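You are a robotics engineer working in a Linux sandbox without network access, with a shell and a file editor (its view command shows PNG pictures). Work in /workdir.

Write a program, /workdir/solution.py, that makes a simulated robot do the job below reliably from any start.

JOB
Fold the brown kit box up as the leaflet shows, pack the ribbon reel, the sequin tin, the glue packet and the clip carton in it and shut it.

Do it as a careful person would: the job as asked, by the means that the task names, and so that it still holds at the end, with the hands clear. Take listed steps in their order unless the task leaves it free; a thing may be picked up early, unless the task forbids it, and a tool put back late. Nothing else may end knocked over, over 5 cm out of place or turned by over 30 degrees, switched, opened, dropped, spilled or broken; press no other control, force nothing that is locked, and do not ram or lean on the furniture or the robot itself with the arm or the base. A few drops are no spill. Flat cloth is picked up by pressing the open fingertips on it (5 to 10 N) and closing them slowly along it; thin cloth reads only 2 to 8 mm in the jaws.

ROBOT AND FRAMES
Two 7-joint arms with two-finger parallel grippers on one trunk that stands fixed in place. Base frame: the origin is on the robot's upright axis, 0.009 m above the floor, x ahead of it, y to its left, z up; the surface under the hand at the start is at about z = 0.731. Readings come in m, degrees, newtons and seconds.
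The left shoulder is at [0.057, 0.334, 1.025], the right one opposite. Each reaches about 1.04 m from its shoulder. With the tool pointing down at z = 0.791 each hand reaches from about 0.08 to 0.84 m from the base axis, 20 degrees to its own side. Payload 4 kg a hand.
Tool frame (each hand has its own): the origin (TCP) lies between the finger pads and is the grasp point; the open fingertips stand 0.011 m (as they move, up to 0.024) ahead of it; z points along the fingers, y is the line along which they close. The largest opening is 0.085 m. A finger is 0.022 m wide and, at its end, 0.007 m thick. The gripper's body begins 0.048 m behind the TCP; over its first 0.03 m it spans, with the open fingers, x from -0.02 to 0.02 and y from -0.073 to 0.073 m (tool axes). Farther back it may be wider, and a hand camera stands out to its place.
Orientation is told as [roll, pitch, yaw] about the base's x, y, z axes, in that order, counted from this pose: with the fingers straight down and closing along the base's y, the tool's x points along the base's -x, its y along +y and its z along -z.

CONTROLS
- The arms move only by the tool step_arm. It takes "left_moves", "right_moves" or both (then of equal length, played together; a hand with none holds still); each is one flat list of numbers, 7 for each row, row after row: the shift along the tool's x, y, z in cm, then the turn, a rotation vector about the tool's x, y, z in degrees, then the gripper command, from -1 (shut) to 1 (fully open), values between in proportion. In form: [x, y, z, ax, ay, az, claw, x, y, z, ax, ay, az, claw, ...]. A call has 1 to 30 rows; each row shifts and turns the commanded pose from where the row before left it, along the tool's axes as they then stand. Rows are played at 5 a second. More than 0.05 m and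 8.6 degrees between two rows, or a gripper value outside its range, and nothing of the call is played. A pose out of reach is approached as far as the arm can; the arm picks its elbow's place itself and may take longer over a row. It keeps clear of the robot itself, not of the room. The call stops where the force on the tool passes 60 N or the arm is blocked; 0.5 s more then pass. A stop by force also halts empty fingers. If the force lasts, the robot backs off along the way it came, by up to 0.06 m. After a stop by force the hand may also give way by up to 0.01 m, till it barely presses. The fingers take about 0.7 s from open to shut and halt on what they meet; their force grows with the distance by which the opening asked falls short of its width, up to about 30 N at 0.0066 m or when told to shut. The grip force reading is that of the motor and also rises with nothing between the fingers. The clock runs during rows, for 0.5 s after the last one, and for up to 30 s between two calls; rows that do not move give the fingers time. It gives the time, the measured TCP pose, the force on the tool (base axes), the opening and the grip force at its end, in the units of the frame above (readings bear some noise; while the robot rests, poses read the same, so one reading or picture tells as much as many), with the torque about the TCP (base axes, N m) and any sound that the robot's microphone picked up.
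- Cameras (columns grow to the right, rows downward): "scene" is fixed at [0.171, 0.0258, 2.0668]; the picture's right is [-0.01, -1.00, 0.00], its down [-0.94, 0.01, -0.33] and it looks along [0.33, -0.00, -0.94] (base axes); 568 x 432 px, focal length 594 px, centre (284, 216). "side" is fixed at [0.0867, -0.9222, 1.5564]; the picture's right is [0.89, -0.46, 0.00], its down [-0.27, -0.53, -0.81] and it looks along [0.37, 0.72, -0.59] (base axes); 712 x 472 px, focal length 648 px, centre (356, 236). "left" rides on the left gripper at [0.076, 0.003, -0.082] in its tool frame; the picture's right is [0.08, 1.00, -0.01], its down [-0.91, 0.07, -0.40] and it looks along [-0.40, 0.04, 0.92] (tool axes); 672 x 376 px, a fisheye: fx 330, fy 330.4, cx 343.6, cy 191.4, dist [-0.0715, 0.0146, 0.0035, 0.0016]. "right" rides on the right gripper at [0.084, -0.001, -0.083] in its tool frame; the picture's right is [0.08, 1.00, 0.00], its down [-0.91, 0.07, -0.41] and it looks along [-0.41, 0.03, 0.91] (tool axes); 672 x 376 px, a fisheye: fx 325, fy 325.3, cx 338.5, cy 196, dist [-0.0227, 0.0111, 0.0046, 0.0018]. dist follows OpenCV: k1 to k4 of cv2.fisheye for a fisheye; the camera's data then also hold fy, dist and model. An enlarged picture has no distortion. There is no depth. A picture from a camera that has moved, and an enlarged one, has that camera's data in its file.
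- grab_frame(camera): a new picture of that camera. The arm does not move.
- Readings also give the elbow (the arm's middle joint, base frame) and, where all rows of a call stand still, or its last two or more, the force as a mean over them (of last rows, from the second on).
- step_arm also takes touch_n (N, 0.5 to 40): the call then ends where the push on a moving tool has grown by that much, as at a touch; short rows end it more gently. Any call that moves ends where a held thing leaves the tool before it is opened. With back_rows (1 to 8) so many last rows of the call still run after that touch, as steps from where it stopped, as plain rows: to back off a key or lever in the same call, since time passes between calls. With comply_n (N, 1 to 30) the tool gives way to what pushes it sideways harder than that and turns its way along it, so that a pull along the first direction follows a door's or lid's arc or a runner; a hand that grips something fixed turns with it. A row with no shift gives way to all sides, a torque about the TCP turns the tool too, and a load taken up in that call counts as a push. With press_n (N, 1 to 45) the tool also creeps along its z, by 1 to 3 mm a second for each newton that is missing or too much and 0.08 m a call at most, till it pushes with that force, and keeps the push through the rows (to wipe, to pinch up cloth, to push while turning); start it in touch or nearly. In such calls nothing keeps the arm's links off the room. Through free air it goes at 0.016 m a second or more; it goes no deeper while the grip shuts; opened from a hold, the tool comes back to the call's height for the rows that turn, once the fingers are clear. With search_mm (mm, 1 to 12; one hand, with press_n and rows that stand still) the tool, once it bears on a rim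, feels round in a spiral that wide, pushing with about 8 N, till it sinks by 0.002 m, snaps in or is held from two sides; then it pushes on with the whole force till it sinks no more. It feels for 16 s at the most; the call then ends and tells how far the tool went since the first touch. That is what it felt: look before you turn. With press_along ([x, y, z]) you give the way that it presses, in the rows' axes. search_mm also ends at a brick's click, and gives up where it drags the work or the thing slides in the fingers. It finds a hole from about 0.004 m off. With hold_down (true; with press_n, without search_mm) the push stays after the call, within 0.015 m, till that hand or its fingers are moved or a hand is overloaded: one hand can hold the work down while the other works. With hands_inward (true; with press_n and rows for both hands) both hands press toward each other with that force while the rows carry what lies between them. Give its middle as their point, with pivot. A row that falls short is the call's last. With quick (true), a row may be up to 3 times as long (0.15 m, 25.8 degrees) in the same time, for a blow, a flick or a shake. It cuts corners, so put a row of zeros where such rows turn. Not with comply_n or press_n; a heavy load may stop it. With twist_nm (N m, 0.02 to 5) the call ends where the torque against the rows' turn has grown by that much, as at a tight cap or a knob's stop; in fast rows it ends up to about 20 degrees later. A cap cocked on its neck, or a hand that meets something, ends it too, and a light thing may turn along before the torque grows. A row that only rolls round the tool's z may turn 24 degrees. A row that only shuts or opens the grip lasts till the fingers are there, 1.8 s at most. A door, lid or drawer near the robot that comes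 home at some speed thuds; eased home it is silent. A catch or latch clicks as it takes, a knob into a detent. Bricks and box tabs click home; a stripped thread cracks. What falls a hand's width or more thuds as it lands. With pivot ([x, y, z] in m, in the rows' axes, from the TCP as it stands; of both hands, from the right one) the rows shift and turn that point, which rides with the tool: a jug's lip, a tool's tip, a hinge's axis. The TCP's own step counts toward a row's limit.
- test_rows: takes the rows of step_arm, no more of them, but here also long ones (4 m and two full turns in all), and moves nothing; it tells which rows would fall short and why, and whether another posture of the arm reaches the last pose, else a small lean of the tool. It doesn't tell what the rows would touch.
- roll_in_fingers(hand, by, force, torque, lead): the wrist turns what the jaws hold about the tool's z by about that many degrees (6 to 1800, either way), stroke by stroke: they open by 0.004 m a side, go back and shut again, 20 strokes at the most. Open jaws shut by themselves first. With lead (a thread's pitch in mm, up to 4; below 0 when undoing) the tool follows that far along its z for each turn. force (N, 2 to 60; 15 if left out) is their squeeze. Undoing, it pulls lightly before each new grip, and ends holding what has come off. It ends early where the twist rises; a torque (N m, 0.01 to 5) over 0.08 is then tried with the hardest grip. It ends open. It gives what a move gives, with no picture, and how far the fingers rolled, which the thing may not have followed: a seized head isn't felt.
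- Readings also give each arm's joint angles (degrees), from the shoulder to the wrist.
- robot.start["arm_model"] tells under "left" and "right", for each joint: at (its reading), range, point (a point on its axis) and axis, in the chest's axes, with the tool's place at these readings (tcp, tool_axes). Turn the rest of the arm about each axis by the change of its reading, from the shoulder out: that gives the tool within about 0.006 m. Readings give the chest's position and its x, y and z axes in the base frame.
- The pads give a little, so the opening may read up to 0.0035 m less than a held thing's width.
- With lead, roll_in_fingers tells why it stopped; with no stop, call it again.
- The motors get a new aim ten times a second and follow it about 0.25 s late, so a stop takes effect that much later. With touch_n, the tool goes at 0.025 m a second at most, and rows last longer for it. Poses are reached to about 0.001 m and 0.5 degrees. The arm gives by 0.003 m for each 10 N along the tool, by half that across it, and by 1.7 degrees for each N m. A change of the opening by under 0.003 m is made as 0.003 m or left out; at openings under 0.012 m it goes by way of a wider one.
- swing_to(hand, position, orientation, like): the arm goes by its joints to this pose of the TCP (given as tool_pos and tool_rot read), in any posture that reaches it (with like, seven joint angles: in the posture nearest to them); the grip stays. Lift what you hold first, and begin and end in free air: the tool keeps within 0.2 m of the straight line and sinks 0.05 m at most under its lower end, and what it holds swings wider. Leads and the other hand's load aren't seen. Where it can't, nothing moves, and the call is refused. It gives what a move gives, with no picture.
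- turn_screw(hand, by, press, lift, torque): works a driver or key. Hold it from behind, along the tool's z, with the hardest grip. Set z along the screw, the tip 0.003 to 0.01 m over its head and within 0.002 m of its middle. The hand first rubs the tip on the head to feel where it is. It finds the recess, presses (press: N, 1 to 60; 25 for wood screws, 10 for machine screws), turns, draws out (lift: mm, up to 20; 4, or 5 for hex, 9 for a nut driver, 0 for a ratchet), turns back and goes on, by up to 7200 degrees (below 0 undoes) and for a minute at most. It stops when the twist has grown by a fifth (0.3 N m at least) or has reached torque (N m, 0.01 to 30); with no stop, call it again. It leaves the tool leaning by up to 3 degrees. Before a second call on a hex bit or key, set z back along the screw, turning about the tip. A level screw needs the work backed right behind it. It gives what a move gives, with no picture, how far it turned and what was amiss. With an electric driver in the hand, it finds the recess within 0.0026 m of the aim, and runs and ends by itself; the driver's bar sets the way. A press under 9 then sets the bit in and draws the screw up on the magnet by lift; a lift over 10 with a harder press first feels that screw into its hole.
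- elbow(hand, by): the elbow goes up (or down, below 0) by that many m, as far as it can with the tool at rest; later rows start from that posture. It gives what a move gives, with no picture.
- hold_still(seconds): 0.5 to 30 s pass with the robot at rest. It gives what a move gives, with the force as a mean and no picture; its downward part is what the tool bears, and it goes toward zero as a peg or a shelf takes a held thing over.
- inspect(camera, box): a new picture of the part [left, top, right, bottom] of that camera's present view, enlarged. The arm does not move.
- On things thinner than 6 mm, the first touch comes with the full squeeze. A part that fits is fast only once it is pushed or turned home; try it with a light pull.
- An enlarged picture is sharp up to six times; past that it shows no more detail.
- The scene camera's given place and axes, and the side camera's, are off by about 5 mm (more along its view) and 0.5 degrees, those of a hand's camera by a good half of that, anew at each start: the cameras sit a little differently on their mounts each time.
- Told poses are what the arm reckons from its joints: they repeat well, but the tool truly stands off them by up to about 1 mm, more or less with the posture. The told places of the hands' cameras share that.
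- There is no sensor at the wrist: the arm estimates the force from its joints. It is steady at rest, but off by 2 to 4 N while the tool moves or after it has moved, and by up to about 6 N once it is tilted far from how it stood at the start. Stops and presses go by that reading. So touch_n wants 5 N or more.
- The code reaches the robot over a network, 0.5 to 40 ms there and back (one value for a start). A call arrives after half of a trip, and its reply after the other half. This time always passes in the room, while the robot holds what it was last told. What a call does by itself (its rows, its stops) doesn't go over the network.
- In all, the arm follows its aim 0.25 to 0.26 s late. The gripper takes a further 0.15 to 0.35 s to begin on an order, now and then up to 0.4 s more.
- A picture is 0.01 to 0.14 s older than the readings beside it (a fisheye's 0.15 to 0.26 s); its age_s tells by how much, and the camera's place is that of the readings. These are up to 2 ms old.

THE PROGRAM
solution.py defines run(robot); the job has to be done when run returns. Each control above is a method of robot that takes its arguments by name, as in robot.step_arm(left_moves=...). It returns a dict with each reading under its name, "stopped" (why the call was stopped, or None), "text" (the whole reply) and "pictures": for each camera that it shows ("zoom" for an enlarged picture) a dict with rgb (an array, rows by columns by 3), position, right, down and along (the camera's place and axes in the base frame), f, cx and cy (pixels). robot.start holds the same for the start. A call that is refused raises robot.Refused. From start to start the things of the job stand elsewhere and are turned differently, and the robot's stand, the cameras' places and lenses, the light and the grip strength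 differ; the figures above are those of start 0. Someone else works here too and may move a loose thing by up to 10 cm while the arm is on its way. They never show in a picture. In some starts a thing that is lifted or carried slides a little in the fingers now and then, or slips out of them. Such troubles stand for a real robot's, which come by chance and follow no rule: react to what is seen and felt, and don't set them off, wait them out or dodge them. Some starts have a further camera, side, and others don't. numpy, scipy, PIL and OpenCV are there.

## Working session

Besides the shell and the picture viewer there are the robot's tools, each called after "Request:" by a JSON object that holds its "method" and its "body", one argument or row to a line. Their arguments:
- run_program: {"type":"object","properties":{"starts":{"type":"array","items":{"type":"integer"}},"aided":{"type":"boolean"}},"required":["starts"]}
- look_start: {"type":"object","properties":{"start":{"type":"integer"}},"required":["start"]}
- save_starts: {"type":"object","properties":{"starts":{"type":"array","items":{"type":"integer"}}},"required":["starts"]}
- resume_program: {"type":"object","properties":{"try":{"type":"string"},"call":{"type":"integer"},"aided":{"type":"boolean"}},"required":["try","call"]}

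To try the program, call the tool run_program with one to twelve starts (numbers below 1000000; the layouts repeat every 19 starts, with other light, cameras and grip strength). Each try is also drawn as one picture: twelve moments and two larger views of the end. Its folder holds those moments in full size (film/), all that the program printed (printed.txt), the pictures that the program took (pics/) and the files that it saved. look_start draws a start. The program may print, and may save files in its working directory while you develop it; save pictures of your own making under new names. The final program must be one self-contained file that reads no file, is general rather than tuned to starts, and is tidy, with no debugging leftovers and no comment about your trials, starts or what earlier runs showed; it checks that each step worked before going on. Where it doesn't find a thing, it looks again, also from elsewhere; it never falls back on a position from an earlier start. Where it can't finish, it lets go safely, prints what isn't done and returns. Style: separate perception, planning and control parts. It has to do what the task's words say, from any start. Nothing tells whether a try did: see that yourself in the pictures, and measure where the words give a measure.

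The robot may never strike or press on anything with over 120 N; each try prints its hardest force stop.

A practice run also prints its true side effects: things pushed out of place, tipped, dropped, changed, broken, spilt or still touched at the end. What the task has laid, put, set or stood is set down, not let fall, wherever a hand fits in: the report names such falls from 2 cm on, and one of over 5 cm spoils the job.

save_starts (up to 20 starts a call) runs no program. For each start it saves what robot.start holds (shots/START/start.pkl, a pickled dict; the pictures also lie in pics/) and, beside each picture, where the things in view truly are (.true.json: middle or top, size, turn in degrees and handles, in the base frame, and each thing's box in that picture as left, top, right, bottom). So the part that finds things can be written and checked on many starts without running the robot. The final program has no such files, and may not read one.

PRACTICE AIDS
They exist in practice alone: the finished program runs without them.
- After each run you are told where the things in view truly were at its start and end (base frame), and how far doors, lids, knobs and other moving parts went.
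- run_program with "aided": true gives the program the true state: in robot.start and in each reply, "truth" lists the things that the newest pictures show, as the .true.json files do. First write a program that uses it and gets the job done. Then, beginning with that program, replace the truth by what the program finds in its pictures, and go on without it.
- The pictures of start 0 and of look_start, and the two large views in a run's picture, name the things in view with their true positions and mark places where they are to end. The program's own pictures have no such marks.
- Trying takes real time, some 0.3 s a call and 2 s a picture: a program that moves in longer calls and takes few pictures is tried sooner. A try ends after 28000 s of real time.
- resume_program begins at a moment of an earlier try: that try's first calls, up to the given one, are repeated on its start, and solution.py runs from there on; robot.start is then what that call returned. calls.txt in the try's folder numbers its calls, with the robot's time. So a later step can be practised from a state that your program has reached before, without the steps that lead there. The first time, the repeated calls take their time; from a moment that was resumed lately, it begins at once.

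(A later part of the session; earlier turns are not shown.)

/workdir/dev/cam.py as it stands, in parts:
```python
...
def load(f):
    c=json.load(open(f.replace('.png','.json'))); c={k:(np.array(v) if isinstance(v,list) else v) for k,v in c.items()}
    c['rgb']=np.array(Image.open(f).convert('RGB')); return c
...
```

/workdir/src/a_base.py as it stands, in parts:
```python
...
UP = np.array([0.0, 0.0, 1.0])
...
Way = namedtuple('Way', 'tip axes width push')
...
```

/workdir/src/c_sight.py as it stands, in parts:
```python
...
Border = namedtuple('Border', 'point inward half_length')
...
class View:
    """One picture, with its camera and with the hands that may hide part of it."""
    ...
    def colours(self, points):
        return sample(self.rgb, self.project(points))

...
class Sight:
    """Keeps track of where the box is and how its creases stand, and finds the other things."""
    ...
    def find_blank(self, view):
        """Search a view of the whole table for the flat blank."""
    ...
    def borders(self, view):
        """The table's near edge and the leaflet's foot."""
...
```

```bash
cd /workdir && ls runs | tail -16; cat dev/h.py; d=$(ls -d runs/057*5 | head -1); echo $d; grep -n "fold the front" -A60 $d/log.txt | cut -c1-190 | head -110
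```

```text
055_start65
055_start67
055_start68
055_start69
056_start79
056_start82
056_start87
056_start90
056_start91
056_start92
056_start93
056_start94
057_start10
057_start13
057_start5
057_start8


# ---- dev harness
import pickle,sys,time,base64,traceback,copy
LOG=open('log.txt','w')
def log(*a): print(*a,file=LOG,flush=True)
def f1(v): return ','.join('%.1f'%x for x in np.ravel(v))
def f0(v): return ','.join('%.0f'%x for x in np.ravel(v))
TN={'front wall':'A','wall top':'B','inner wall':'C','back wall':'K','lid':'L','lid flap':'F','left side':'S+','right side':'S-','left front ear':'FE+','right front ear':'FE-','left back ear':'BE+','right back ear':'BE-','left lid wing':'W+','right lid wing':'W-'}
MN={k.replace('left','far').replace('right','near').replace('lid ',''):v for k,v in TN.items()}
class DEV: n=0; job=None; T={}; peek=(); views=[]; last={}; t=0
PIV={'front wall':(0,86.5),'back wall':(0,-86.5),'right side':(-81.5,0),'left side':(81.5,0)}
def tframe(T):
    A=[];B=[]; pv=dict(PIV); flat=lambda n: n in T and abs(T[n]['now'])<4
    if flat('back wall'):
        pv['lid']=(0,-134.5)
        if flat('lid'): pv['lid flap']=(0,-296.7); pv['right lid wing']=(-76.5,-216.5); pv['left lid wing']=(76.5,-216.5)
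    if flat('front wall'): pv['wall top']=(0,135)
    for k,m in pv.items():
        if k in T: A.append(m);B.append(T[k]['pivot'][:2])
    if len(A)<2: return None
    A=np.array(A)@[1,1j];B=np.array(B)*1000@[1,1j]
    r=((B-B.mean())*np.conj(A-A.mean())).sum(); r/=abs(r); o=B.mean()-r*A.mean()
    return np.array([o.real,o.imag,np.degrees(np.angle(r))])
def caller():
    fr=sys._getframe(2)
    while fr.f_code.co_name in('move','_play','wait','go','picture','<listcomp>','<dictcomp>','call','wrapped','travel','play') and fr.f_back: fr=fr.f_back
    return f'{fr.f_code.co_name}:{fr.f_lineno-JOB0}'
def note_truth(r):
    T={t['name'].replace('brown kit box ',''):t for t in r.get('truth') or []}; DEV.T.update(T); o=''
    for k,s in TN.items():
        if k in T and abs(T[k]['now']-DEV.last.get(k,0))>0.9: DEV.last[k]=T[k]['now']; o+=f" {s}={T[k]['now']:.0f}"
    t=tframe(T)
    if t is not None and DEV.job:
        F=DEV.job.sight.frame; d=np.r_[F.local([*t[:2],0])[:2],t[2]-F.yaw]
        if np.abs((t-DEV.last.get('box',t))*[1,1,2]).max()>1.5: o+=f' box {f1(d)}'; DEV.last['box']=t
        DEV.last.setdefault('box',t)
    if T.get('brown kit box',{}).get('tilt'): o+=f" tilt {T['brown kit box']['tilt']}"
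    return o
class Spy:
    def __init__(s,r): s.r=r; s.start=r.start; s.Refused=r.Refused
    def __getattr__(s,name):
        def call(**kw):
            if DEV.n>900: raise SystemExit('call budget')
            r=getattr(s.r,name)(**kw); DEV.n+=1; who=caller(); o=f'#{DEV.n} {who}'; F=DEV.job.sight.frame
            if name in('step_arm','hold_still'):
                DEV.t=r['time']
                if name=='step_arm': DEV.T={}
                for h in HANDS:
                    w=F.local_way(hand_state(r,h)); old=F.local_way(DEV.job.arms.now(h))
                    if np.linalg.norm(w.tip-old.tip)>1.5 or abs(w.width-old.width)>1 or np.linalg.norm(w.push-old.push)>5:
                        o+=f" |{h[0]} {f1(w.tip) if w.tip[2]<70 else f0(w.tip)}"
                        if np.linalg.norm(w.push)>4.5: o+=f" f={f0(w.push)}"
                        if w.width>1: o+=f" w={w.width:.1f} g={r[h+'_grip_force']:.0f}"
                if r['stopped']: o+=' STOP '+r['stopped'][8:66]
                if r.get('heard'): o+=f" SOUND {r['heard']}"
                o+=''.join(' SHORT '+l[:5]+l[l.find(':'):] for l in r['text'].split('\n') if 'out of reach' in l)
                if who.split(':')[0] in DEV.peek and 'truth' in s.start:
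                    o+=' T:'+note_truth(s.r.grab_frame(camera='side' if 'side' in DEV.cams else 'left')); DEV.n+=1
                if '|' in o or 'S' in o or 'T:' in o: log(o)
            else:
                t=note_truth(r)
                if t: log(o,kw.get('camera',''),'T:'+t)
            return r
        return call
def patch():
    fit,find=Sight.fit,Sight.find_thing
    def wrapped(s,views,creases=(),**kw):
        before=copy.deepcopy(s); t0=time.process_time(); q=fit(s,views,creases,**kw); t=tframe(DEV.T); est=np.r_[s.frame.origin[:2],s.frame.yaw]
        tv={v:DEV.T[k]['now'] for k,v in TN.items() if k in DEV.T}
        log(f'  #{DEV.n} fit {q:.2f} {f1(est)}','' if t is None else 'err '+f1(est-t),*(f"{MN[c]}={s.angles[c]:.0f}"+(f"({s.angles[c]-tv[MN[c]]:+.0f})" if MN[c] in tv and abs(s.angles[c]-tv[MN[c]])>1 else '') for c in creases))
        if kw.get('mounts'): log('  z',f1(s.frame.origin[2]),DEV.T.get('brown kit box',{}).get('foot_top_z'))
        keep('fit',before,views,(creases,kw)); return q
    def wrapped2(s,view,name,*a):
        th=find(s,view,name,*a); t=DEV.T.get(name); o=f'  #{DEV.n} {view.camera} {name}: '+('none' if not th else f1([*th.middle[:2],th.yaw,th.length,th.width]))
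        if th and t: o+=' err '+f1([*(th.middle[:2]-np.array(t['centre'][:2])*1000),0 if KINDS[name].round else wrap(th.yaw-t['yaw'],180),th.length-t['size'][0]*1000,th.width-t['size'][1]*1000])
        log(o); keep('find',s,[view],(name,)+a); return th
    pl=Arms._play
    def play(a,*k):
        n=pl(a,*k); pickle.dump((DEV.n,{h:(p[:3]/1000,attitude(p).as_matrix()) for h,p in a.aim.items()},{k:v for k,v in a.reading.items() if k not in('pictures','truth')}),HIST); HIST.flush(); return n
    Sight.fit,Sight.find_thing,Arms._play=wrapped,wrapped2,play
def sight_state(s): return copy.deepcopy(dict(vars(s),frame=[*s.frame.origin,s.frame.yaw]))
def keep(kind,s,views,args):
    pickle.dump((kind,DEV.n,sight_state(s),[(v.camera,v.lens,[tuple(h) for h in v.hands]) for v in views],args,DEV.T),VIEWS); VIEWS.flush()
VIEWS=open('views.pkl','wb'); HIST=open('moves.pkl','wb')
def pack_state(o):
    if isinstance(o,(Way,Thing,Border)): return ('@',type(o).__name__,tuple(o))
    if isinstance(o,Frame): return ('@','Frame',(*o.origin,o.yaw))
    if isinstance(o,dict): return {k:pack_state(v) for k,v in o.items()}
    if isinstance(o,tuple): return tuple(map(pack_state,o))
    return o
def unpack_state(o):
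    if isinstance(o,tuple) and o and isinstance(o[0],str) and o[0]=='@': return globals()[o[1]](*o[2])
    if isinstance(o,dict): return {k:unpack_state(v) for k,v in o.items()}
    if isinstance(o,tuple): return tuple(map(unpack_state,o))
    return o
plain_run=run
def run(robot):
    patch(); robot=Spy(robot); init=Job.__init__; names=list(STEPS); first=0; st=None; DEV.cams=list(robot.start['pictures'])
    if RESUME and robot.start.get('time',0)>0:
        st=min(pickle.loads(base64.b64decode(RESUME)),key=lambda s: np.linalg.norm(np.subtract(s['pos'],robot.start['left_tool_pos']))); first=st['step']; DEV.n=st['n']; DEV.cams=st['cams']
    def new_init(job,robot):
        robot.start.setdefault('arm_model',None); init(job,robot); DEV.job=job
        if st:
            for o,k in((job,'job'),(job.sight,'sight'),(job.arms,'arms')): vars(o).update(unpack_state(st[k]))
    Job.__init__=new_init
    def stepper(i,f):
        def step(job):
            if i>first:
                job.arms.wait(0.5)
                pickle.dump(dict(step=i,n=DEV.n,cams=DEV.cams,pos=job.arms.reading['left_tool_pos'],**{k:pack_state({a:b for a,b in vars(o).items() if a not in('robot','arms','sight','reading')}) for o,k in((job,'job'),(job.sight,'sight'),(job.arms,'arms'))}),open(f'state{i}.pkl','wb'))
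            log(f'== {i} {names[i]} call {DEV.n} t={DEV.t:.0f}')
            try: f(job)
            except Exception as e: log('FAILED',repr(e),'' if isinstance(e,Trouble) else traceback.format_exc()[-900:]); raise
        return step
    for i,k in enumerate(names):
        STEPS[k]=stepper(i,STEPS[k])
        if not first<=i<=LAST: del STEPS[k]
    plain_run(robot); log(f'== end t={DEV.t:.0f}')
runs/057_start5
98:== 3 fold the front wall call 104 t=180
99-#105 let_go:44 |l -1,9,80
100-#106 take:51 |l -40,219,130
101-#107 take:52 |r -0,-32,110
102-  #109 fit 0.94 547.9,73.7,-23.5 err 0.3,0.2,0.1 S+=81(+2) S-=83
103-#110 hold:38 |r 0.1,-31.6,14.6
104-#111 hold:39 |r 0.1,-31.8,6.6 f=1,-1,-30
105-#112 lift:157 |l -1,198,80
106-#113 lift:158 |l -1.2,198.4,3.4
107-#114 lift:161 |l 0.6,192.2,0.5 f=-0,-13,-7
108-#115 lift:161 |l 0.4,166.5,41.6 f=2,-11,-11
109-#116 lift:161 |l 0.2,207.0,56.6 |r 0.0,-31.9,6.7 f=1,0,-32
110-#117 check:165 |l -39,219,130
111-#119 look:77 left T: C=24
112-  #119 fit 0.96 547.8,74.1,-23.5 err 0.2,0.6,0.1 S+=81(+1) C=26(+2) S-=83
113-  #119 fit 0.96 547.8,74.1,-23.5 err 0.2,0.6,0.1 S+=81(+1) C=26(+2) S-=83
114-#120 raise_front:226 |l 52,212,81
115-#121 raise_front:227 |l 50.7,206.7,6.7
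116-#122 raise_front:231 |l 50,56,71
117-#123 press_past_ears:235 |l 49.9,42.4,57.3 f=1,2,-13
118-#124 press_past_ears:235 |l 49.5,48.0,43.0 f=-1,2,-5
119-FAILED Trouble('forced') 
120-#127 withdraw:475 |l 50,131,215
121-#128 withdraw:475 |r -4,-115,216
122:== 3 fold the front wall call 129 t=229
123-#130 take:51 |l -41,220,129
124-#131 take:52 |r -0,-33,110
125-#133 look:77 left T: A=52 B=2 C=66 S+=82 S-=84 FE-=88
126-  #133 fit 0.78 552.0,83.2,-23.5 err 4.5,9.7,0.0 S+=83(+1) A=64(+12) C=90(+24) S-=85
127-  #133 fit 0.92 547.8,73.9,-23.4 err 0.3,0.4,0.1 S+=83(+1) A=51 C=29(-38) S-=85(+1)
128-  #133 fit 0.95 548.1,73.7,-23.5 err 0.6,0.2,0.0 S+=84(+2) A=52 C=66 S-=84
129-  #133 fit 0.78 551.5,83.2,-23.4 err 4.0,9.7,0.1 S+=83 A=62(+10) C=12(-55) S-=85(+1)
130-#134 hold:38 |r -0.9,-33.1,14.5
131-#135 hold:39 |r -0.9,-33.2,6.5 f=2,-1,-29
132-#136 raise_front:226 |l 49,211,80
133-#137 raise_front:227 |l 49.1,205.7,5.4
134-#138 raise_front:231 |l 49.0,55.2,69.0
135-#139 press_past_ears:235 |l 48.6,45.9,47.4
136-#140 press_past_ears:235 |l 48.4,51.1,38.2
137-#142 press_past_ears:239 |l 48.7,49.8,39.8
138-#143 let_go:44 |r -1,-33,81
139-#144 roll_home:246 |r -22.5,37.0,65.1
140-#145 roll_home:247 |r -24.5,50.1,32.5
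141-#146 roll_home:248 |l 49.8,43.2,49.5
142-#147 roll_home:249 |l 39,99,79
143-#148 hold:38 |l -22.3,88.3,62.4
144-#149 hold:39 |l -25.8,88.3,40.4
145-#150 roll_home:251 |l -25.6,81.2,40.5 |r -25.9,75.8,14.5
146-#151 roll_home:253 |l -29.1,84.5,32.2 |r -23.2,70.8,11.7
147-#152 roll_home:254 |r -2,-171,131
148-#153 fold_front:269 |l -29.0,80.9,28.3
149-#155 fold_front:269 |l -32.4,78.4,21.6
150-#157 fold_front:269 |l -33.4,78.7,18.6
151-#159 fold_front:274 |l 0,39,130
152-#161 look:77 left T: A=41 B=0 C=60 FE-=87 box -14.5,1.8,2.9
153-  #162 fit 0.74 534.4,80.8,-20.4 err -1.1,-0.4,0.2 S+=82 A=102(+62) C=90(+30) S-=86
154-  #162 fit 0.87 534.6,80.7,-20.4 err -0.9,-0.4,0.1 S+=82 A=35(-6) C=110(+50) S-=85
155-  #162 fit 0.87 534.5,80.8,-20.4 err -1.0,-0.4,0.1 S+=82 A=40 C=96(+36) S-=85
156-  #162 fit 0.91 534.6,80.7,-20.4 err -0.8,-0.4,0.1 S+=82 A=40(-1) C=162(+102) S-=85
157-== 4 fold the wings and the flap call 163 t=307
158-#164 overview:67 |l -279,364,270 |r 81,-612,270
159-  #165 fit 0.56 531.1,81.6,-19.4 
160-  #165 scene ribbon reel: 587.4,316.2,26.6,45.2,45.2 err -1.6,-1.8,0.0,-2.8,-2.8
161-  #165 scene sequin tin: 646.4,338.8,63.4,49.7,47.9 err -2.6,-1.2,0.0,-0.3,-2.1
162-  #165 scene glue packet: 447.5,-394.5,45.0,53.7,43.8 err 1.5,2.5,-1.0,0.7,1.8
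163-  #165 scene clip carton: 590.6,-326.8,-82.9,60.2,37.1 err 0.6,4.2,0.1,4.2,1.1
164-#166 slide_box:141 |l -0,29,119 |r -1,-211,121
165-  #169 fit 0.45 531.4,80.6,-19.7 err -4.1,-0.7,0.8
166-  #169 fit 0.27 553.6,116.4,-21.6 err 18.1,35.1,-1.0
167-FAILED Trouble('the box is not seen as it should be') 
168-#170 withdraw:475 |l -1,45,215
169-#171 withdraw:475 |r -2,-229,216
170-== 4 fold the wings and the flap call 172 t=322
171-#173 overview:67 |l -279,363,270 |r 82,-611,271
172-  #174 fit 0.56 531.2,81.5,-19.4 
173-  #174 scene ribbon reel: 588.0,317.0,-90.0,47.4,45.4 err -1.0,-1.0,0.0,-0.6,-2.6
174-  #174 scene sequin tin: 646.1,338.3,71.6,50.1,48.2 err -2.9,-1.7,0.0,0.1,-1.8
175-  #174 scene glue packet: 447.5,-394.5,45.0,53.7,43.8 err 1.5,2.5,-1.0,0.7,1.8
176-  #174 scene clip carton: 590.8,-326.8,-82.9,60.2,37.1 err 0.8,4.2,0.1,4.2,1.1
177-#175 slide_box:141 |l -1,29,119 |r -1,-211,121
178-  #178 fit 0.46 531.6,80.3,-19.8 err -4.0,-1.0,0.8
179-  #178 fit 0.31 545.4,119.7,-19.8 err 9.8,38.4,0.7
180-FAILED Trouble('the box is not seen as it should be') 
181-#179 withdraw:475 |l -1,45,215
182-#180 withdraw:475 |r -1,-228,216
```

```bash
cd /workdir && cat dev/mock.py; cat dev/sub.py; ls dev
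```

```text
"""kinematic stand-in with perfect sight: checks hand-hand clearance, reach and row limits of src/*"""
import numpy as np,pickle,sys,os,glob
from scipy.spatial.transform import Rotation as Rot
_old=open('old/mock.py').read(); exec(_old[_old.index('R0='):_old.index('class Mock')])
parts=[open(f).read() for f in sorted(glob.glob('src/?_*.py'))]; exec(compile(''.join(parts),'sol','exec')); JOB0=''.join(parts[:-1]).count('\n')
compliance=lambda h,t: np.zeros((3,3))
class Mock:
    class Refused(Exception): pass
    def __init__(s,start):
        s.start=start; s.n=0; s.t=0; s.pics=0; s.seen={}
        s.s={h:[np.array(start[h+'_tool_pos'])*1000,Rot.from_euler('xyz',start[h+'_tool_rot'],degrees=True).as_matrix()@R0,start[h+'_width']*1000] for h in SH}
    def reply(s):
        r=dict(s.start); r['stopped']=None; s.n+=1; r['heard']='click, click'
        for h,(p,R,w) in s.s.items():
            r[h+'_tool_pos']=p/1000; r[h+'_tool_rot']=Rot.from_matrix(R@R0).as_euler('xyz',degrees=True); r[h+'_width']=w/1000; r[h+'_grip_force']=9
        return r
    def step_arm(s,**kw):
        rows={h:np.reshape(kw[h+'_moves'],(-1,7)) for h in SH if h+'_moves' in kw}; worst=(1e9,); reach=0; near=999
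        n=len(next(iter(rows.values()))); s.t+=n*.2+.5
        for i in range(n):
            for h,r in rows.items():
                r=r[i]; assert np.linalg.norm(r[:3])<=5 and (np.linalg.norm(r[3:6])<=8.6 or not r[:5].any()) and abs(r[6])<=1,r
                p,R,w=s.s[h]; s.s[h]=[p+R@r[:3]*10,R@Rot.from_rotvec(r[3:6],degrees=True).as_matrix(),(r[6]+1)*42.5]
                d=np.linalg.norm(s.s[h][0]-309.5*s.s[h][1][:,2]-SH[h]); reach=max(reach,d); near=min(near,d)
            if np.linalg.norm(s.s['left'][0]-s.s['right'][0])<330:
                worst=min(worst,clear(s.s['left'],s.s['right'])+(i,),(round(np.linalg.norm(forearm('left',*s.s['left'][:2])[:,None]-forearm('right',*s.s['right'][:2]),axis=2).min()-95,1),'arm','arm',i))
        if worst[0]<10 or reach>728 or near<280:
            fr=sys._getframe(1); o=[]
            while fr.f_code.co_name!='run':
                if fr.f_code.co_name not in('_play','move','go','travel'): o.append(f'{fr.f_code.co_name}:{fr.f_lineno-JOB0}')
                fr=fr.f_back
            print(' ',' '.join(o),*(worst if worst[0]<10 else ()),'reach %.0f..%.0f'%(near,reach))
        return s.reply()
    def swing_to(s,**k): return s.reply()
    def hold_still(s,seconds): s.t+=seconds; return s.reply()
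    def grab_frame(s,camera): s.pics+=1; return s.reply()
L=pickle.load(open('dev/lay.pkl','rb'))
for st in sys.argv[1:] or ['0']:
    t,B,I=L[st]; print('start',st); PUT=set()
    def blank(s,v): s.frame=Frame(*t); return True
    Sight.find_blank=blank; Sight.learn_card=Sight.search=Sight.search_crease=lambda *a: None; Sight.fit=lambda *a,**k: 1; Job.feel_table=lambda s: None
    Sight.borders=lambda s,v: tuple(Border(*b) for b in B)
    Sight.find_thing=lambda s,v,n,*a: Thing(s.frame.world([*SPOTS[n],20]) if n in PUT else np.array(I[n]['centre'])*1000+[0,0,9],I[n]['yaw'],*(np.array(I[n]['size'][:2])*1000))
    if not hasattr(Job,'put0'): Job.put0=Job.put
    def put(s,h,n,*a): r=s.put0(h,n,*a); PUT.add(n); return r
    Job.put=put
    r=Mock(pickle.load(open(f'shots/{int(st)%19}/start.pkl','rb'))); run(r); print('  calls',r.n,'time %.0f'%r.t,'pictures',r.pics)
def sub(p,pairs):
    s=open(p).read()
    for a,b in pairs:
        assert s.count(a)==1,a
        s=s.replace(a,b)
    open(p,'w').write(s)
cam.py
e1.py
e10.py
e11.py
e12.py
e13.py
e14.py
e15.py
e16.py
e2.py
e3.py
e4.py
e5.py
e6.py
e7.py
e8.py
e9.py
fitk.py
fitk2.py
h.py
last.sh
lay.pkl
lib0.py
ll.sh
mock.py
mv.py
ops.py
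ops2.py
outl.py
rect.py
s.sh
sub.py
t1.py
t2.py
t3.py
t4.py
t5.py
t6.py
top.py
v.py
x_fault.py
x_hold.py
zm.py
```

```bash
cd /workdir && python3 - <<'E'
import json,glob,pickle,numpy as np
f=sorted(glob.glob('shots/13/pics/*.true.json')); print(f)
for g in f[:4]:
    d=json.load(open(g))
    L=d if isinstance(d,list) else d.get('things',d)
    for t in L:
        if 'box' not in t['name']: print(g[-20:],{k:v for k,v in t.items() if k!='box'})
    print()
E
grep -n "== 6" -A90 runs/057_start13/log.txt | grep -vE "scene " | cut -c1-150 | head -90; ls runs/057_start13 runs/057_start13/film
```

```text
['shots/13/pics/000_left.true.json', 'shots/13/pics/000_right.true.json', 'shots/13/pics/000_scene.true.json', 'shots/13/pics/000_side.true.json']
s/000_left.true.json {'name': 'ribbon reel', 'centre': [0.38, 0.196, 0.756], 'size': [0.047, 0.047, 0.018], 'yaw': -91.0, 'tilt': 0, 'foot_top_z': [0.746, 0.765]}
s/000_left.true.json {'name': 'sequin tin', 'centre': [0.483, 0.193, 0.756], 'size': [0.052, 0.052, 0.019], 'yaw': -134.0, 'tilt': 0, 'foot_top_z': [0.746, 0.765]}
s/000_left.true.json {'name': 'glue packet', 'centre': [0.317, -0.467, 0.756], 'size': [0.049, 0.039, 0.02], 'yaw': -84.0, 'tilt': 0, 'foot_top_z': [0.746, 0.766]}
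s/000_left.true.json {'name': 'clip carton', 'centre': [0.434, -0.461, 0.755], 'size': [0.051, 0.033, 0.018], 'yaw': -71.0, 'tilt': 0, 'foot_top_z': [0.746, 0.764]}

/000_right.true.json {'name': 'ribbon reel', 'centre': [0.38, 0.196, 0.756], 'size': [0.047, 0.047, 0.018], 'yaw': -91.0, 'tilt': 0, 'foot_top_z': [0.746, 0.765]}
/000_right.true.json {'name': 'sequin tin', 'centre': [0.483, 0.193, 0.756], 'size': [0.052, 0.052, 0.019], 'yaw': -134.0, 'tilt': 0, 'foot_top_z': [0.746, 0.765]}
/000_right.true.json {'name': 'glue packet', 'centre': [0.317, -0.467, 0.756], 'size': [0.049, 0.039, 0.02], 'yaw': -84.0, 'tilt': 0, 'foot_top_z': [0.746, 0.766]}
/000_right.true.json {'name': 'clip carton', 'centre': [0.434, -0.461, 0.755], 'size': [0.051, 0.033, 0.018], 'yaw': -71.0, 'tilt': 0, 'foot_top_z': [0.746, 0.764]}

/000_scene.true.json {'name': 'ribbon reel', 'centre': [0.38, 0.196, 0.756], 'size': [0.047, 0.047, 0.018], 'yaw': -91.0, 'tilt': 0, 'foot_top_z': [0.746, 0.765]}
/000_scene.true.json {'name': 'sequin tin', 'centre': [0.483, 0.193, 0.756], 'size': [0.052, 0.052, 0.019], 'yaw': -134.0, 'tilt': 0, 'foot_top_z': [0.746, 0.765]}
/000_scene.true.json {'name': 'glue packet', 'centre': [0.317, -0.467, 0.756], 'size': [0.049, 0.039, 0.02], 'yaw': -84.0, 'tilt': 0, 'foot_top_z': [0.746, 0.766]}
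/000_scene.true.json {'name': 'clip carton', 'centre': [0.434, -0.461, 0.755], 'size': [0.051, 0.033, 0.018], 'yaw': -71.0, 'tilt': 0, 'foot_top_z': [0.746, 0.764]}

s/000_side.true.json {'name': 'ribbon reel', 'centre': [0.38, 0.196, 0.756], 'size': [0.047, 0.047, 0.018], 'yaw': -91.0, 'tilt': 0, 'foot_top_z': [0.746, 0.765]}
s/000_side.true.json {'name': 'sequin tin', 'centre': [0.483, 0.193, 0.756], 'size': [0.052, 0.052, 0.019], 'yaw': -134.0, 'tilt': 0, 'foot_top_z': [0.746, 0.765]}
s/000_side.true.json {'name': 'glue packet', 'centre': [0.317, -0.467, 0.756], 'size': [0.049, 0.039, 0.02], 'yaw': -84.0, 'tilt': 0, 'foot_top_z': [0.746, 0.766]}
s/000_side.true.json {'name': 'clip carton', 'centre': [0.434, -0.461, 0.755], 'size': [0.051, 0.033, 0.018], 'yaw': -71.0, 'tilt': 0, 'foot_top_z': [0.746, 0.764]}

255:== 6 pack the things call 264 t=470
256-#265 let_go:44 |l -1,8,79
257-#266 overview:67 |l -180,433,267 |r 88,-571,270
258-  #267 fit 0.99 462.5,55.6,-14.9 
263-#268 pick:348 |r -40,-279,215
264-#269 pick:349 |l -140,127,214 w=59.9 g=0
265-#270 pick:351 |l -140,127,89 w=59.9 g=0
266-  #272 left ribbon reel: 380.0,197.0,63.4,44.5,44.5 err 0.0,1.0,0.0,-2.5,-2.5
267-#273 pick:356 |l -115.5,113.8,38.4 w=59.9 g=0
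268-  #275 left ribbon reel: 380.2,196.2,-45.0,44.5,43.8 err 0.2,0.2,0.0,-2.5,-3.2
269-#276 pick:359 |l -115.3,116.1,3.2 w=59.9 g=0
270-#277 pick:361 |l -115.8,116.8,3.1 w=45.9 g=1
271-#279 put:380 |l -31.4,22.2,53.8 w=45.9 g=18
272-#281 look:77 left T: K=40
273-  #282 fit 0.83 461.4,54.9,-14.9 err -1.1,-0.8,0.2
274-#283 put:382 |l -31.9,22.5,34.7 w=45.9 g=17
275-#284 set_down:369 |l -31.6,21.3,6.8 w=45.9 g=18
276-#285 set_down:372 |l -31.7,21.3,6.7 w=54.4 g=0
277-#286 set_down:373 |l -32,22,100 w=54.4 g=0
278-#287 put:389 |l -62,22,90 w=43.3 g=0
279-  #289 left ribbon reel: 436.1,83.9,-90.0,43.7,42.7 err 0.1,0.9,0.0,-3.3,-4.3
280-#291 pick:349 |l -23,166,214 w=63.3 g=0
281-#292 pick:351 |l -22,165,89 w=63.3 g=0
282-  #294 left sequin tin: 483.8,193.6,-65.6,50.5,49.7 err 0.8,0.6,0.0,-1.5,-2.3
283-#295 pick:356 |l -13.9,138.3,39.5 w=66.2 g=0
284-  #297 left sequin tin: 484.4,192.4,-63.4,51.7,47.2 err 1.4,-0.6,0.0,-0.3,-4.8
285-#298 pick:359 |l -14.5,139.7,3.3 w=66.2 g=0
286-#299 pick:361 |l -14.6,139.6,3.1 w=51.1 g=0
287-#301 put:631 |l 31.8,21.9,53.5 w=51.1 g=18
288-#302 put:631 |l 31.9,22.1,52.3 w=55.9 g=0
289-FORCED DROP sequin tin
290-#303 overview:67 |l -180,433,268 |r 88,-571,271
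291-  #304 fit 1.00 462.4,55.7,-14.9 
295-#305 pick:348 |r -40,-280,215
296-#306 pick:349 |l 2,21,215 w=65.1 g=0
297-#307 pick:351 |l 2,20,90 w=65.1 g=0
298-  #309 left sequin tin: 496.5,68.5,0.0,51.7,49.7 err -0.5,1.5,0.0,-0.3,-2.3
299-#310 pick:356 |l 30.1,22.1,40.3 w=65.1 g=0
300-  #312 left sequin tin: 496.8,69.3,-45.0,52.3,50.2 err -0.2,2.3,0.0,0.3,-1.8
301-#313 pick:359 |l 30.6,21.8,6.4 w=65.1 g=0
302-#314 pick:361 |l 30.3,21.8,6.1 w=51.4 g=1
303-#316 put:380 |l 32.4,21.8,53.5 w=51.4 g=18
304-  #319 fit 0.90 461.2,55.2,-14.8 err -1.3,-0.6,0.3
305-#320 put:382 |l 32.0,21.6,34.2 w=51.4 g=18
306-#321 set_down:369 |l 31.4,21.7,6.3 w=51.4 g=18
307-#322 set_down:372 |l 32.5,21.7,5.8 w=59.6 g=0
308-#323 set_down:373 |l 32,22,99 w=59.6 g=0
309-#324 put:389 |l 2,22,89 w=48.5 g=0
310-  #326 left sequin tin: 499.3,67.8,-90.0,49.7,49.7 err 0.3,1.8,0.0,-2.3,-2.3
311-#327 pick:348 |l -1,250,213
312-#328 pick:349 |r 5,-568,216 w=54.8 g=0
313-#329 pick:351 |r 5,-567,91 w=54.8 g=0
314-  #331 right glue packet: 316.4,-467.5,-83.9,48.1,38.4 err -0.6,-0.5,0.1,-0.9,-0.6
315-#332 pick:356 |r -7.0,-541.2,41.2 w=54.8 g=0
316-  #334 right glue packet: 316.1,-467.0,-83.7,48.8,38.7 err -0.9,0.0,0.3,-0.2,-0.3
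317-#335 pick:359 |r -7.2,-542.6,2.6 w=54.8 g=0
318-#336 pick:361 |r -6.6,-542.3,3.1 w=39.6 g=0
319-#338 put:631 |r 80.8,-70.2,66.9 w=38.9 g=6
320-#339 put:631 |r 80.7,-70.3,66.5 w=45.1 g=0
321-FORCED DROP glue packet
322-#340 overview:67 |l -179,433,267 |r 87,-572,269
323-  #341 fit 0.96 462.4,55.6,-14.9 
326-#342 pick:348 |r -40,-280,214
327-#343 pick:349 |l 82,-101,214 w=51.1 g=0
328-#344 pick:351 |l 82,-101,89 w=51.1 g=0
329-  #346 left glue packet: 516.1,-50.0,76.0,73.9,55.3 err -4.9,-18.0,-0.0,24.9,16.3
330-#347 pick:356 |l 81.0,-88.0,45.9 f=3,-0,-10 w=65.5 g=4
331-#349 spot:325 left T: K=35 BE+=86 box 3.4,-0.1,-0.3
332-  #349 left glue packet: none
333-#350 pick:364 |l 79,-88,75 w=64.4 g=0
334-#351 pick:351 |l 80,-118,86 w=64.4 g=0
335-  #353 left glue packet: 519.8,-47.2,75.7,70.9,55.7 err -2.2,-14.2,-0.3,21.9,16.7
336-#354 pick:356 |l 81.4,-84.8,45.9 f=5,-0,-17 w=66.2 g=7
337-#356 spot:325 left T: K=32 S+=90
338-  #356 left glue packet: none
339-#357 pick:364 |l 83,-83,76 w=64.4 g=0
340-#358 pick:351 |l 84,-114,85 w=64.4 g=0
341-  #360 left glue packet: 517.8,-48.8,76.2,71.5,55.6 err -4.2,-14.8,0.2,22.5,16.6
342-#361 pick:356 |l 81.5,-87.0,45.8 f=6,-1,-16 w=66.2 g=6
343-#363 spot:325 left T: K=30
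344-  #363 left glue packet: none
345-#364 pick:364 |l 81,-86,75 w=64.4 g=0
runs/057_start13:
calls.txt
film
film.png
log.txt
moves.pkl
pics
printed.txt
solution.py
state1.pkl
state2.pkl
state3.pkl
state4.pkl
state5.pkl
state6.pkl
state7.pkl
views.pkl

runs/057_start13/film:
00_0s.png
01_29s.png
02_64s.png
03_95s.png
04_153s.png
05_216s.png
06_290s.png
07_411s.png
08_552s.png
09_607s.png
10_697s.png
11_786s.png
```

View /workdir/start0/pics/000_side.png

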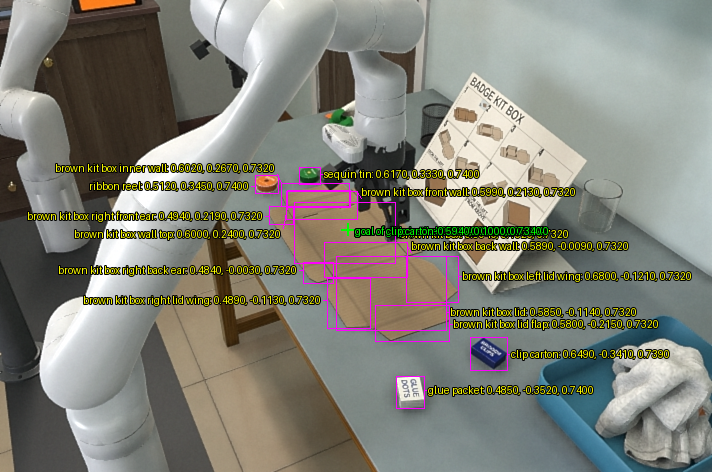

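```bash
cd /workdir && python3 - <<'E'
import json,numpy as np,pickle,glob,cv2
exec(''.join(open(f).read() for f in sorted(glob.glob('src/[a-d]_*.py'))))
c=json.load(open('start0/pics/000_side.json')); print(c)
L=pickle.load(open('dev/lay.pkl','rb')); print(list(L))
t,B,I=L['0']; lf=Border(*B[1]); print(t,lf)
g=lambda *k: next(c[x] for x in k if x in c)
P=np.array(g('position'))*1000; A=np.column_stack([g('right'),g('down'),g('along')])
ray=lambda x,y: A@[(x-c['cx'])/c['f'],(y-c['cy'])/c['f'],1]
r=ray(484,291); foot=P+r*(t[2]-P[2])/r[2]; al=np.cross(UP,lf.inward)
r=ray(588,155); top=P+r*((foot-P)@al)/(r@al); print('foot',(foot-lf.point)@lf.inward,(foot-lf.point)@al,'top',(top-foot)@lf.inward,(top-foot)[2])
sl=-(top-foot)@lf.inward/(top-foot)[2]
ims=[]
for k in L:
    t,B,I=L[k]; lf=Border(*B[1]); s=pickle.load(open(f'shots/{int(k)%19}/start.pkl','rb')); v=View('scene',s['pictures']['scene'],np.zeros(6),[])
    a,u=np.meshgrid(np.linspace(-230,230,300),np.linspace(270,-10,200))
    p=lf.point+a[...,None]*np.cross(UP,lf.inward)+u[...,None]*(UP-sl*lf.inward)
    ims.append(np.nan_to_num(v.colours(p)).astype(np.uint8))
# overview pictures of the last batches
ims=[]
for d in sorted(glob.glob('runs/05[567]_*')):
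    f=open(d+'/views.pkl','rb'); kind,n,st,views,args,T=pickle.load(f); S=Sight(); v=View('scene',views[0][1],np.zeros(6),[Way(*h) for h in views[0][2]]); S.find_blank(v); lf=S.borders(v)[1]
    p=lf.point+a[...,None]*np.cross(UP,lf.inward)+u[...,None]*(UP-sl*lf.inward); ims.append(np.nan_to_num(v.colours(p)).astype(np.uint8))
cv2.imwrite('pics/leaflets.png',np.vstack([np.hstack(ims[i:i+5]) for i in range(0,20,5)])[...,::-1])
E
```

```text
{'position': [0.0867, -0.9222, 1.5564], 'right': [0.8883, -0.4592, 0.0], 'down': [-0.2724, -0.5269, -0.8051], 'along': [0.3697, 0.7152, -0.5931], 'f': 648.4, 'cx': 356.0, 'cy': 236.0, 'age_s': 0.082}
['20', '21', '24', '27', '29', '32', '33', '37', '0', '1', '2', '3', '4', '5', '6', '7', '8', '9', '10', '11', '12', '13', '14', '15', '16', '17', '18']
[593.99482116 102.18741763 730.83333333  -2.51190049] Border(point=array([784.70293439,   5.0896178 , 738.        ]), inward=array([-0.99026807,  0.1391731 , -0.        ]), half_length=210.0)
foot 17.71453695493957 207.98785553588436 top -169.393490735829 266.3588564516831
```

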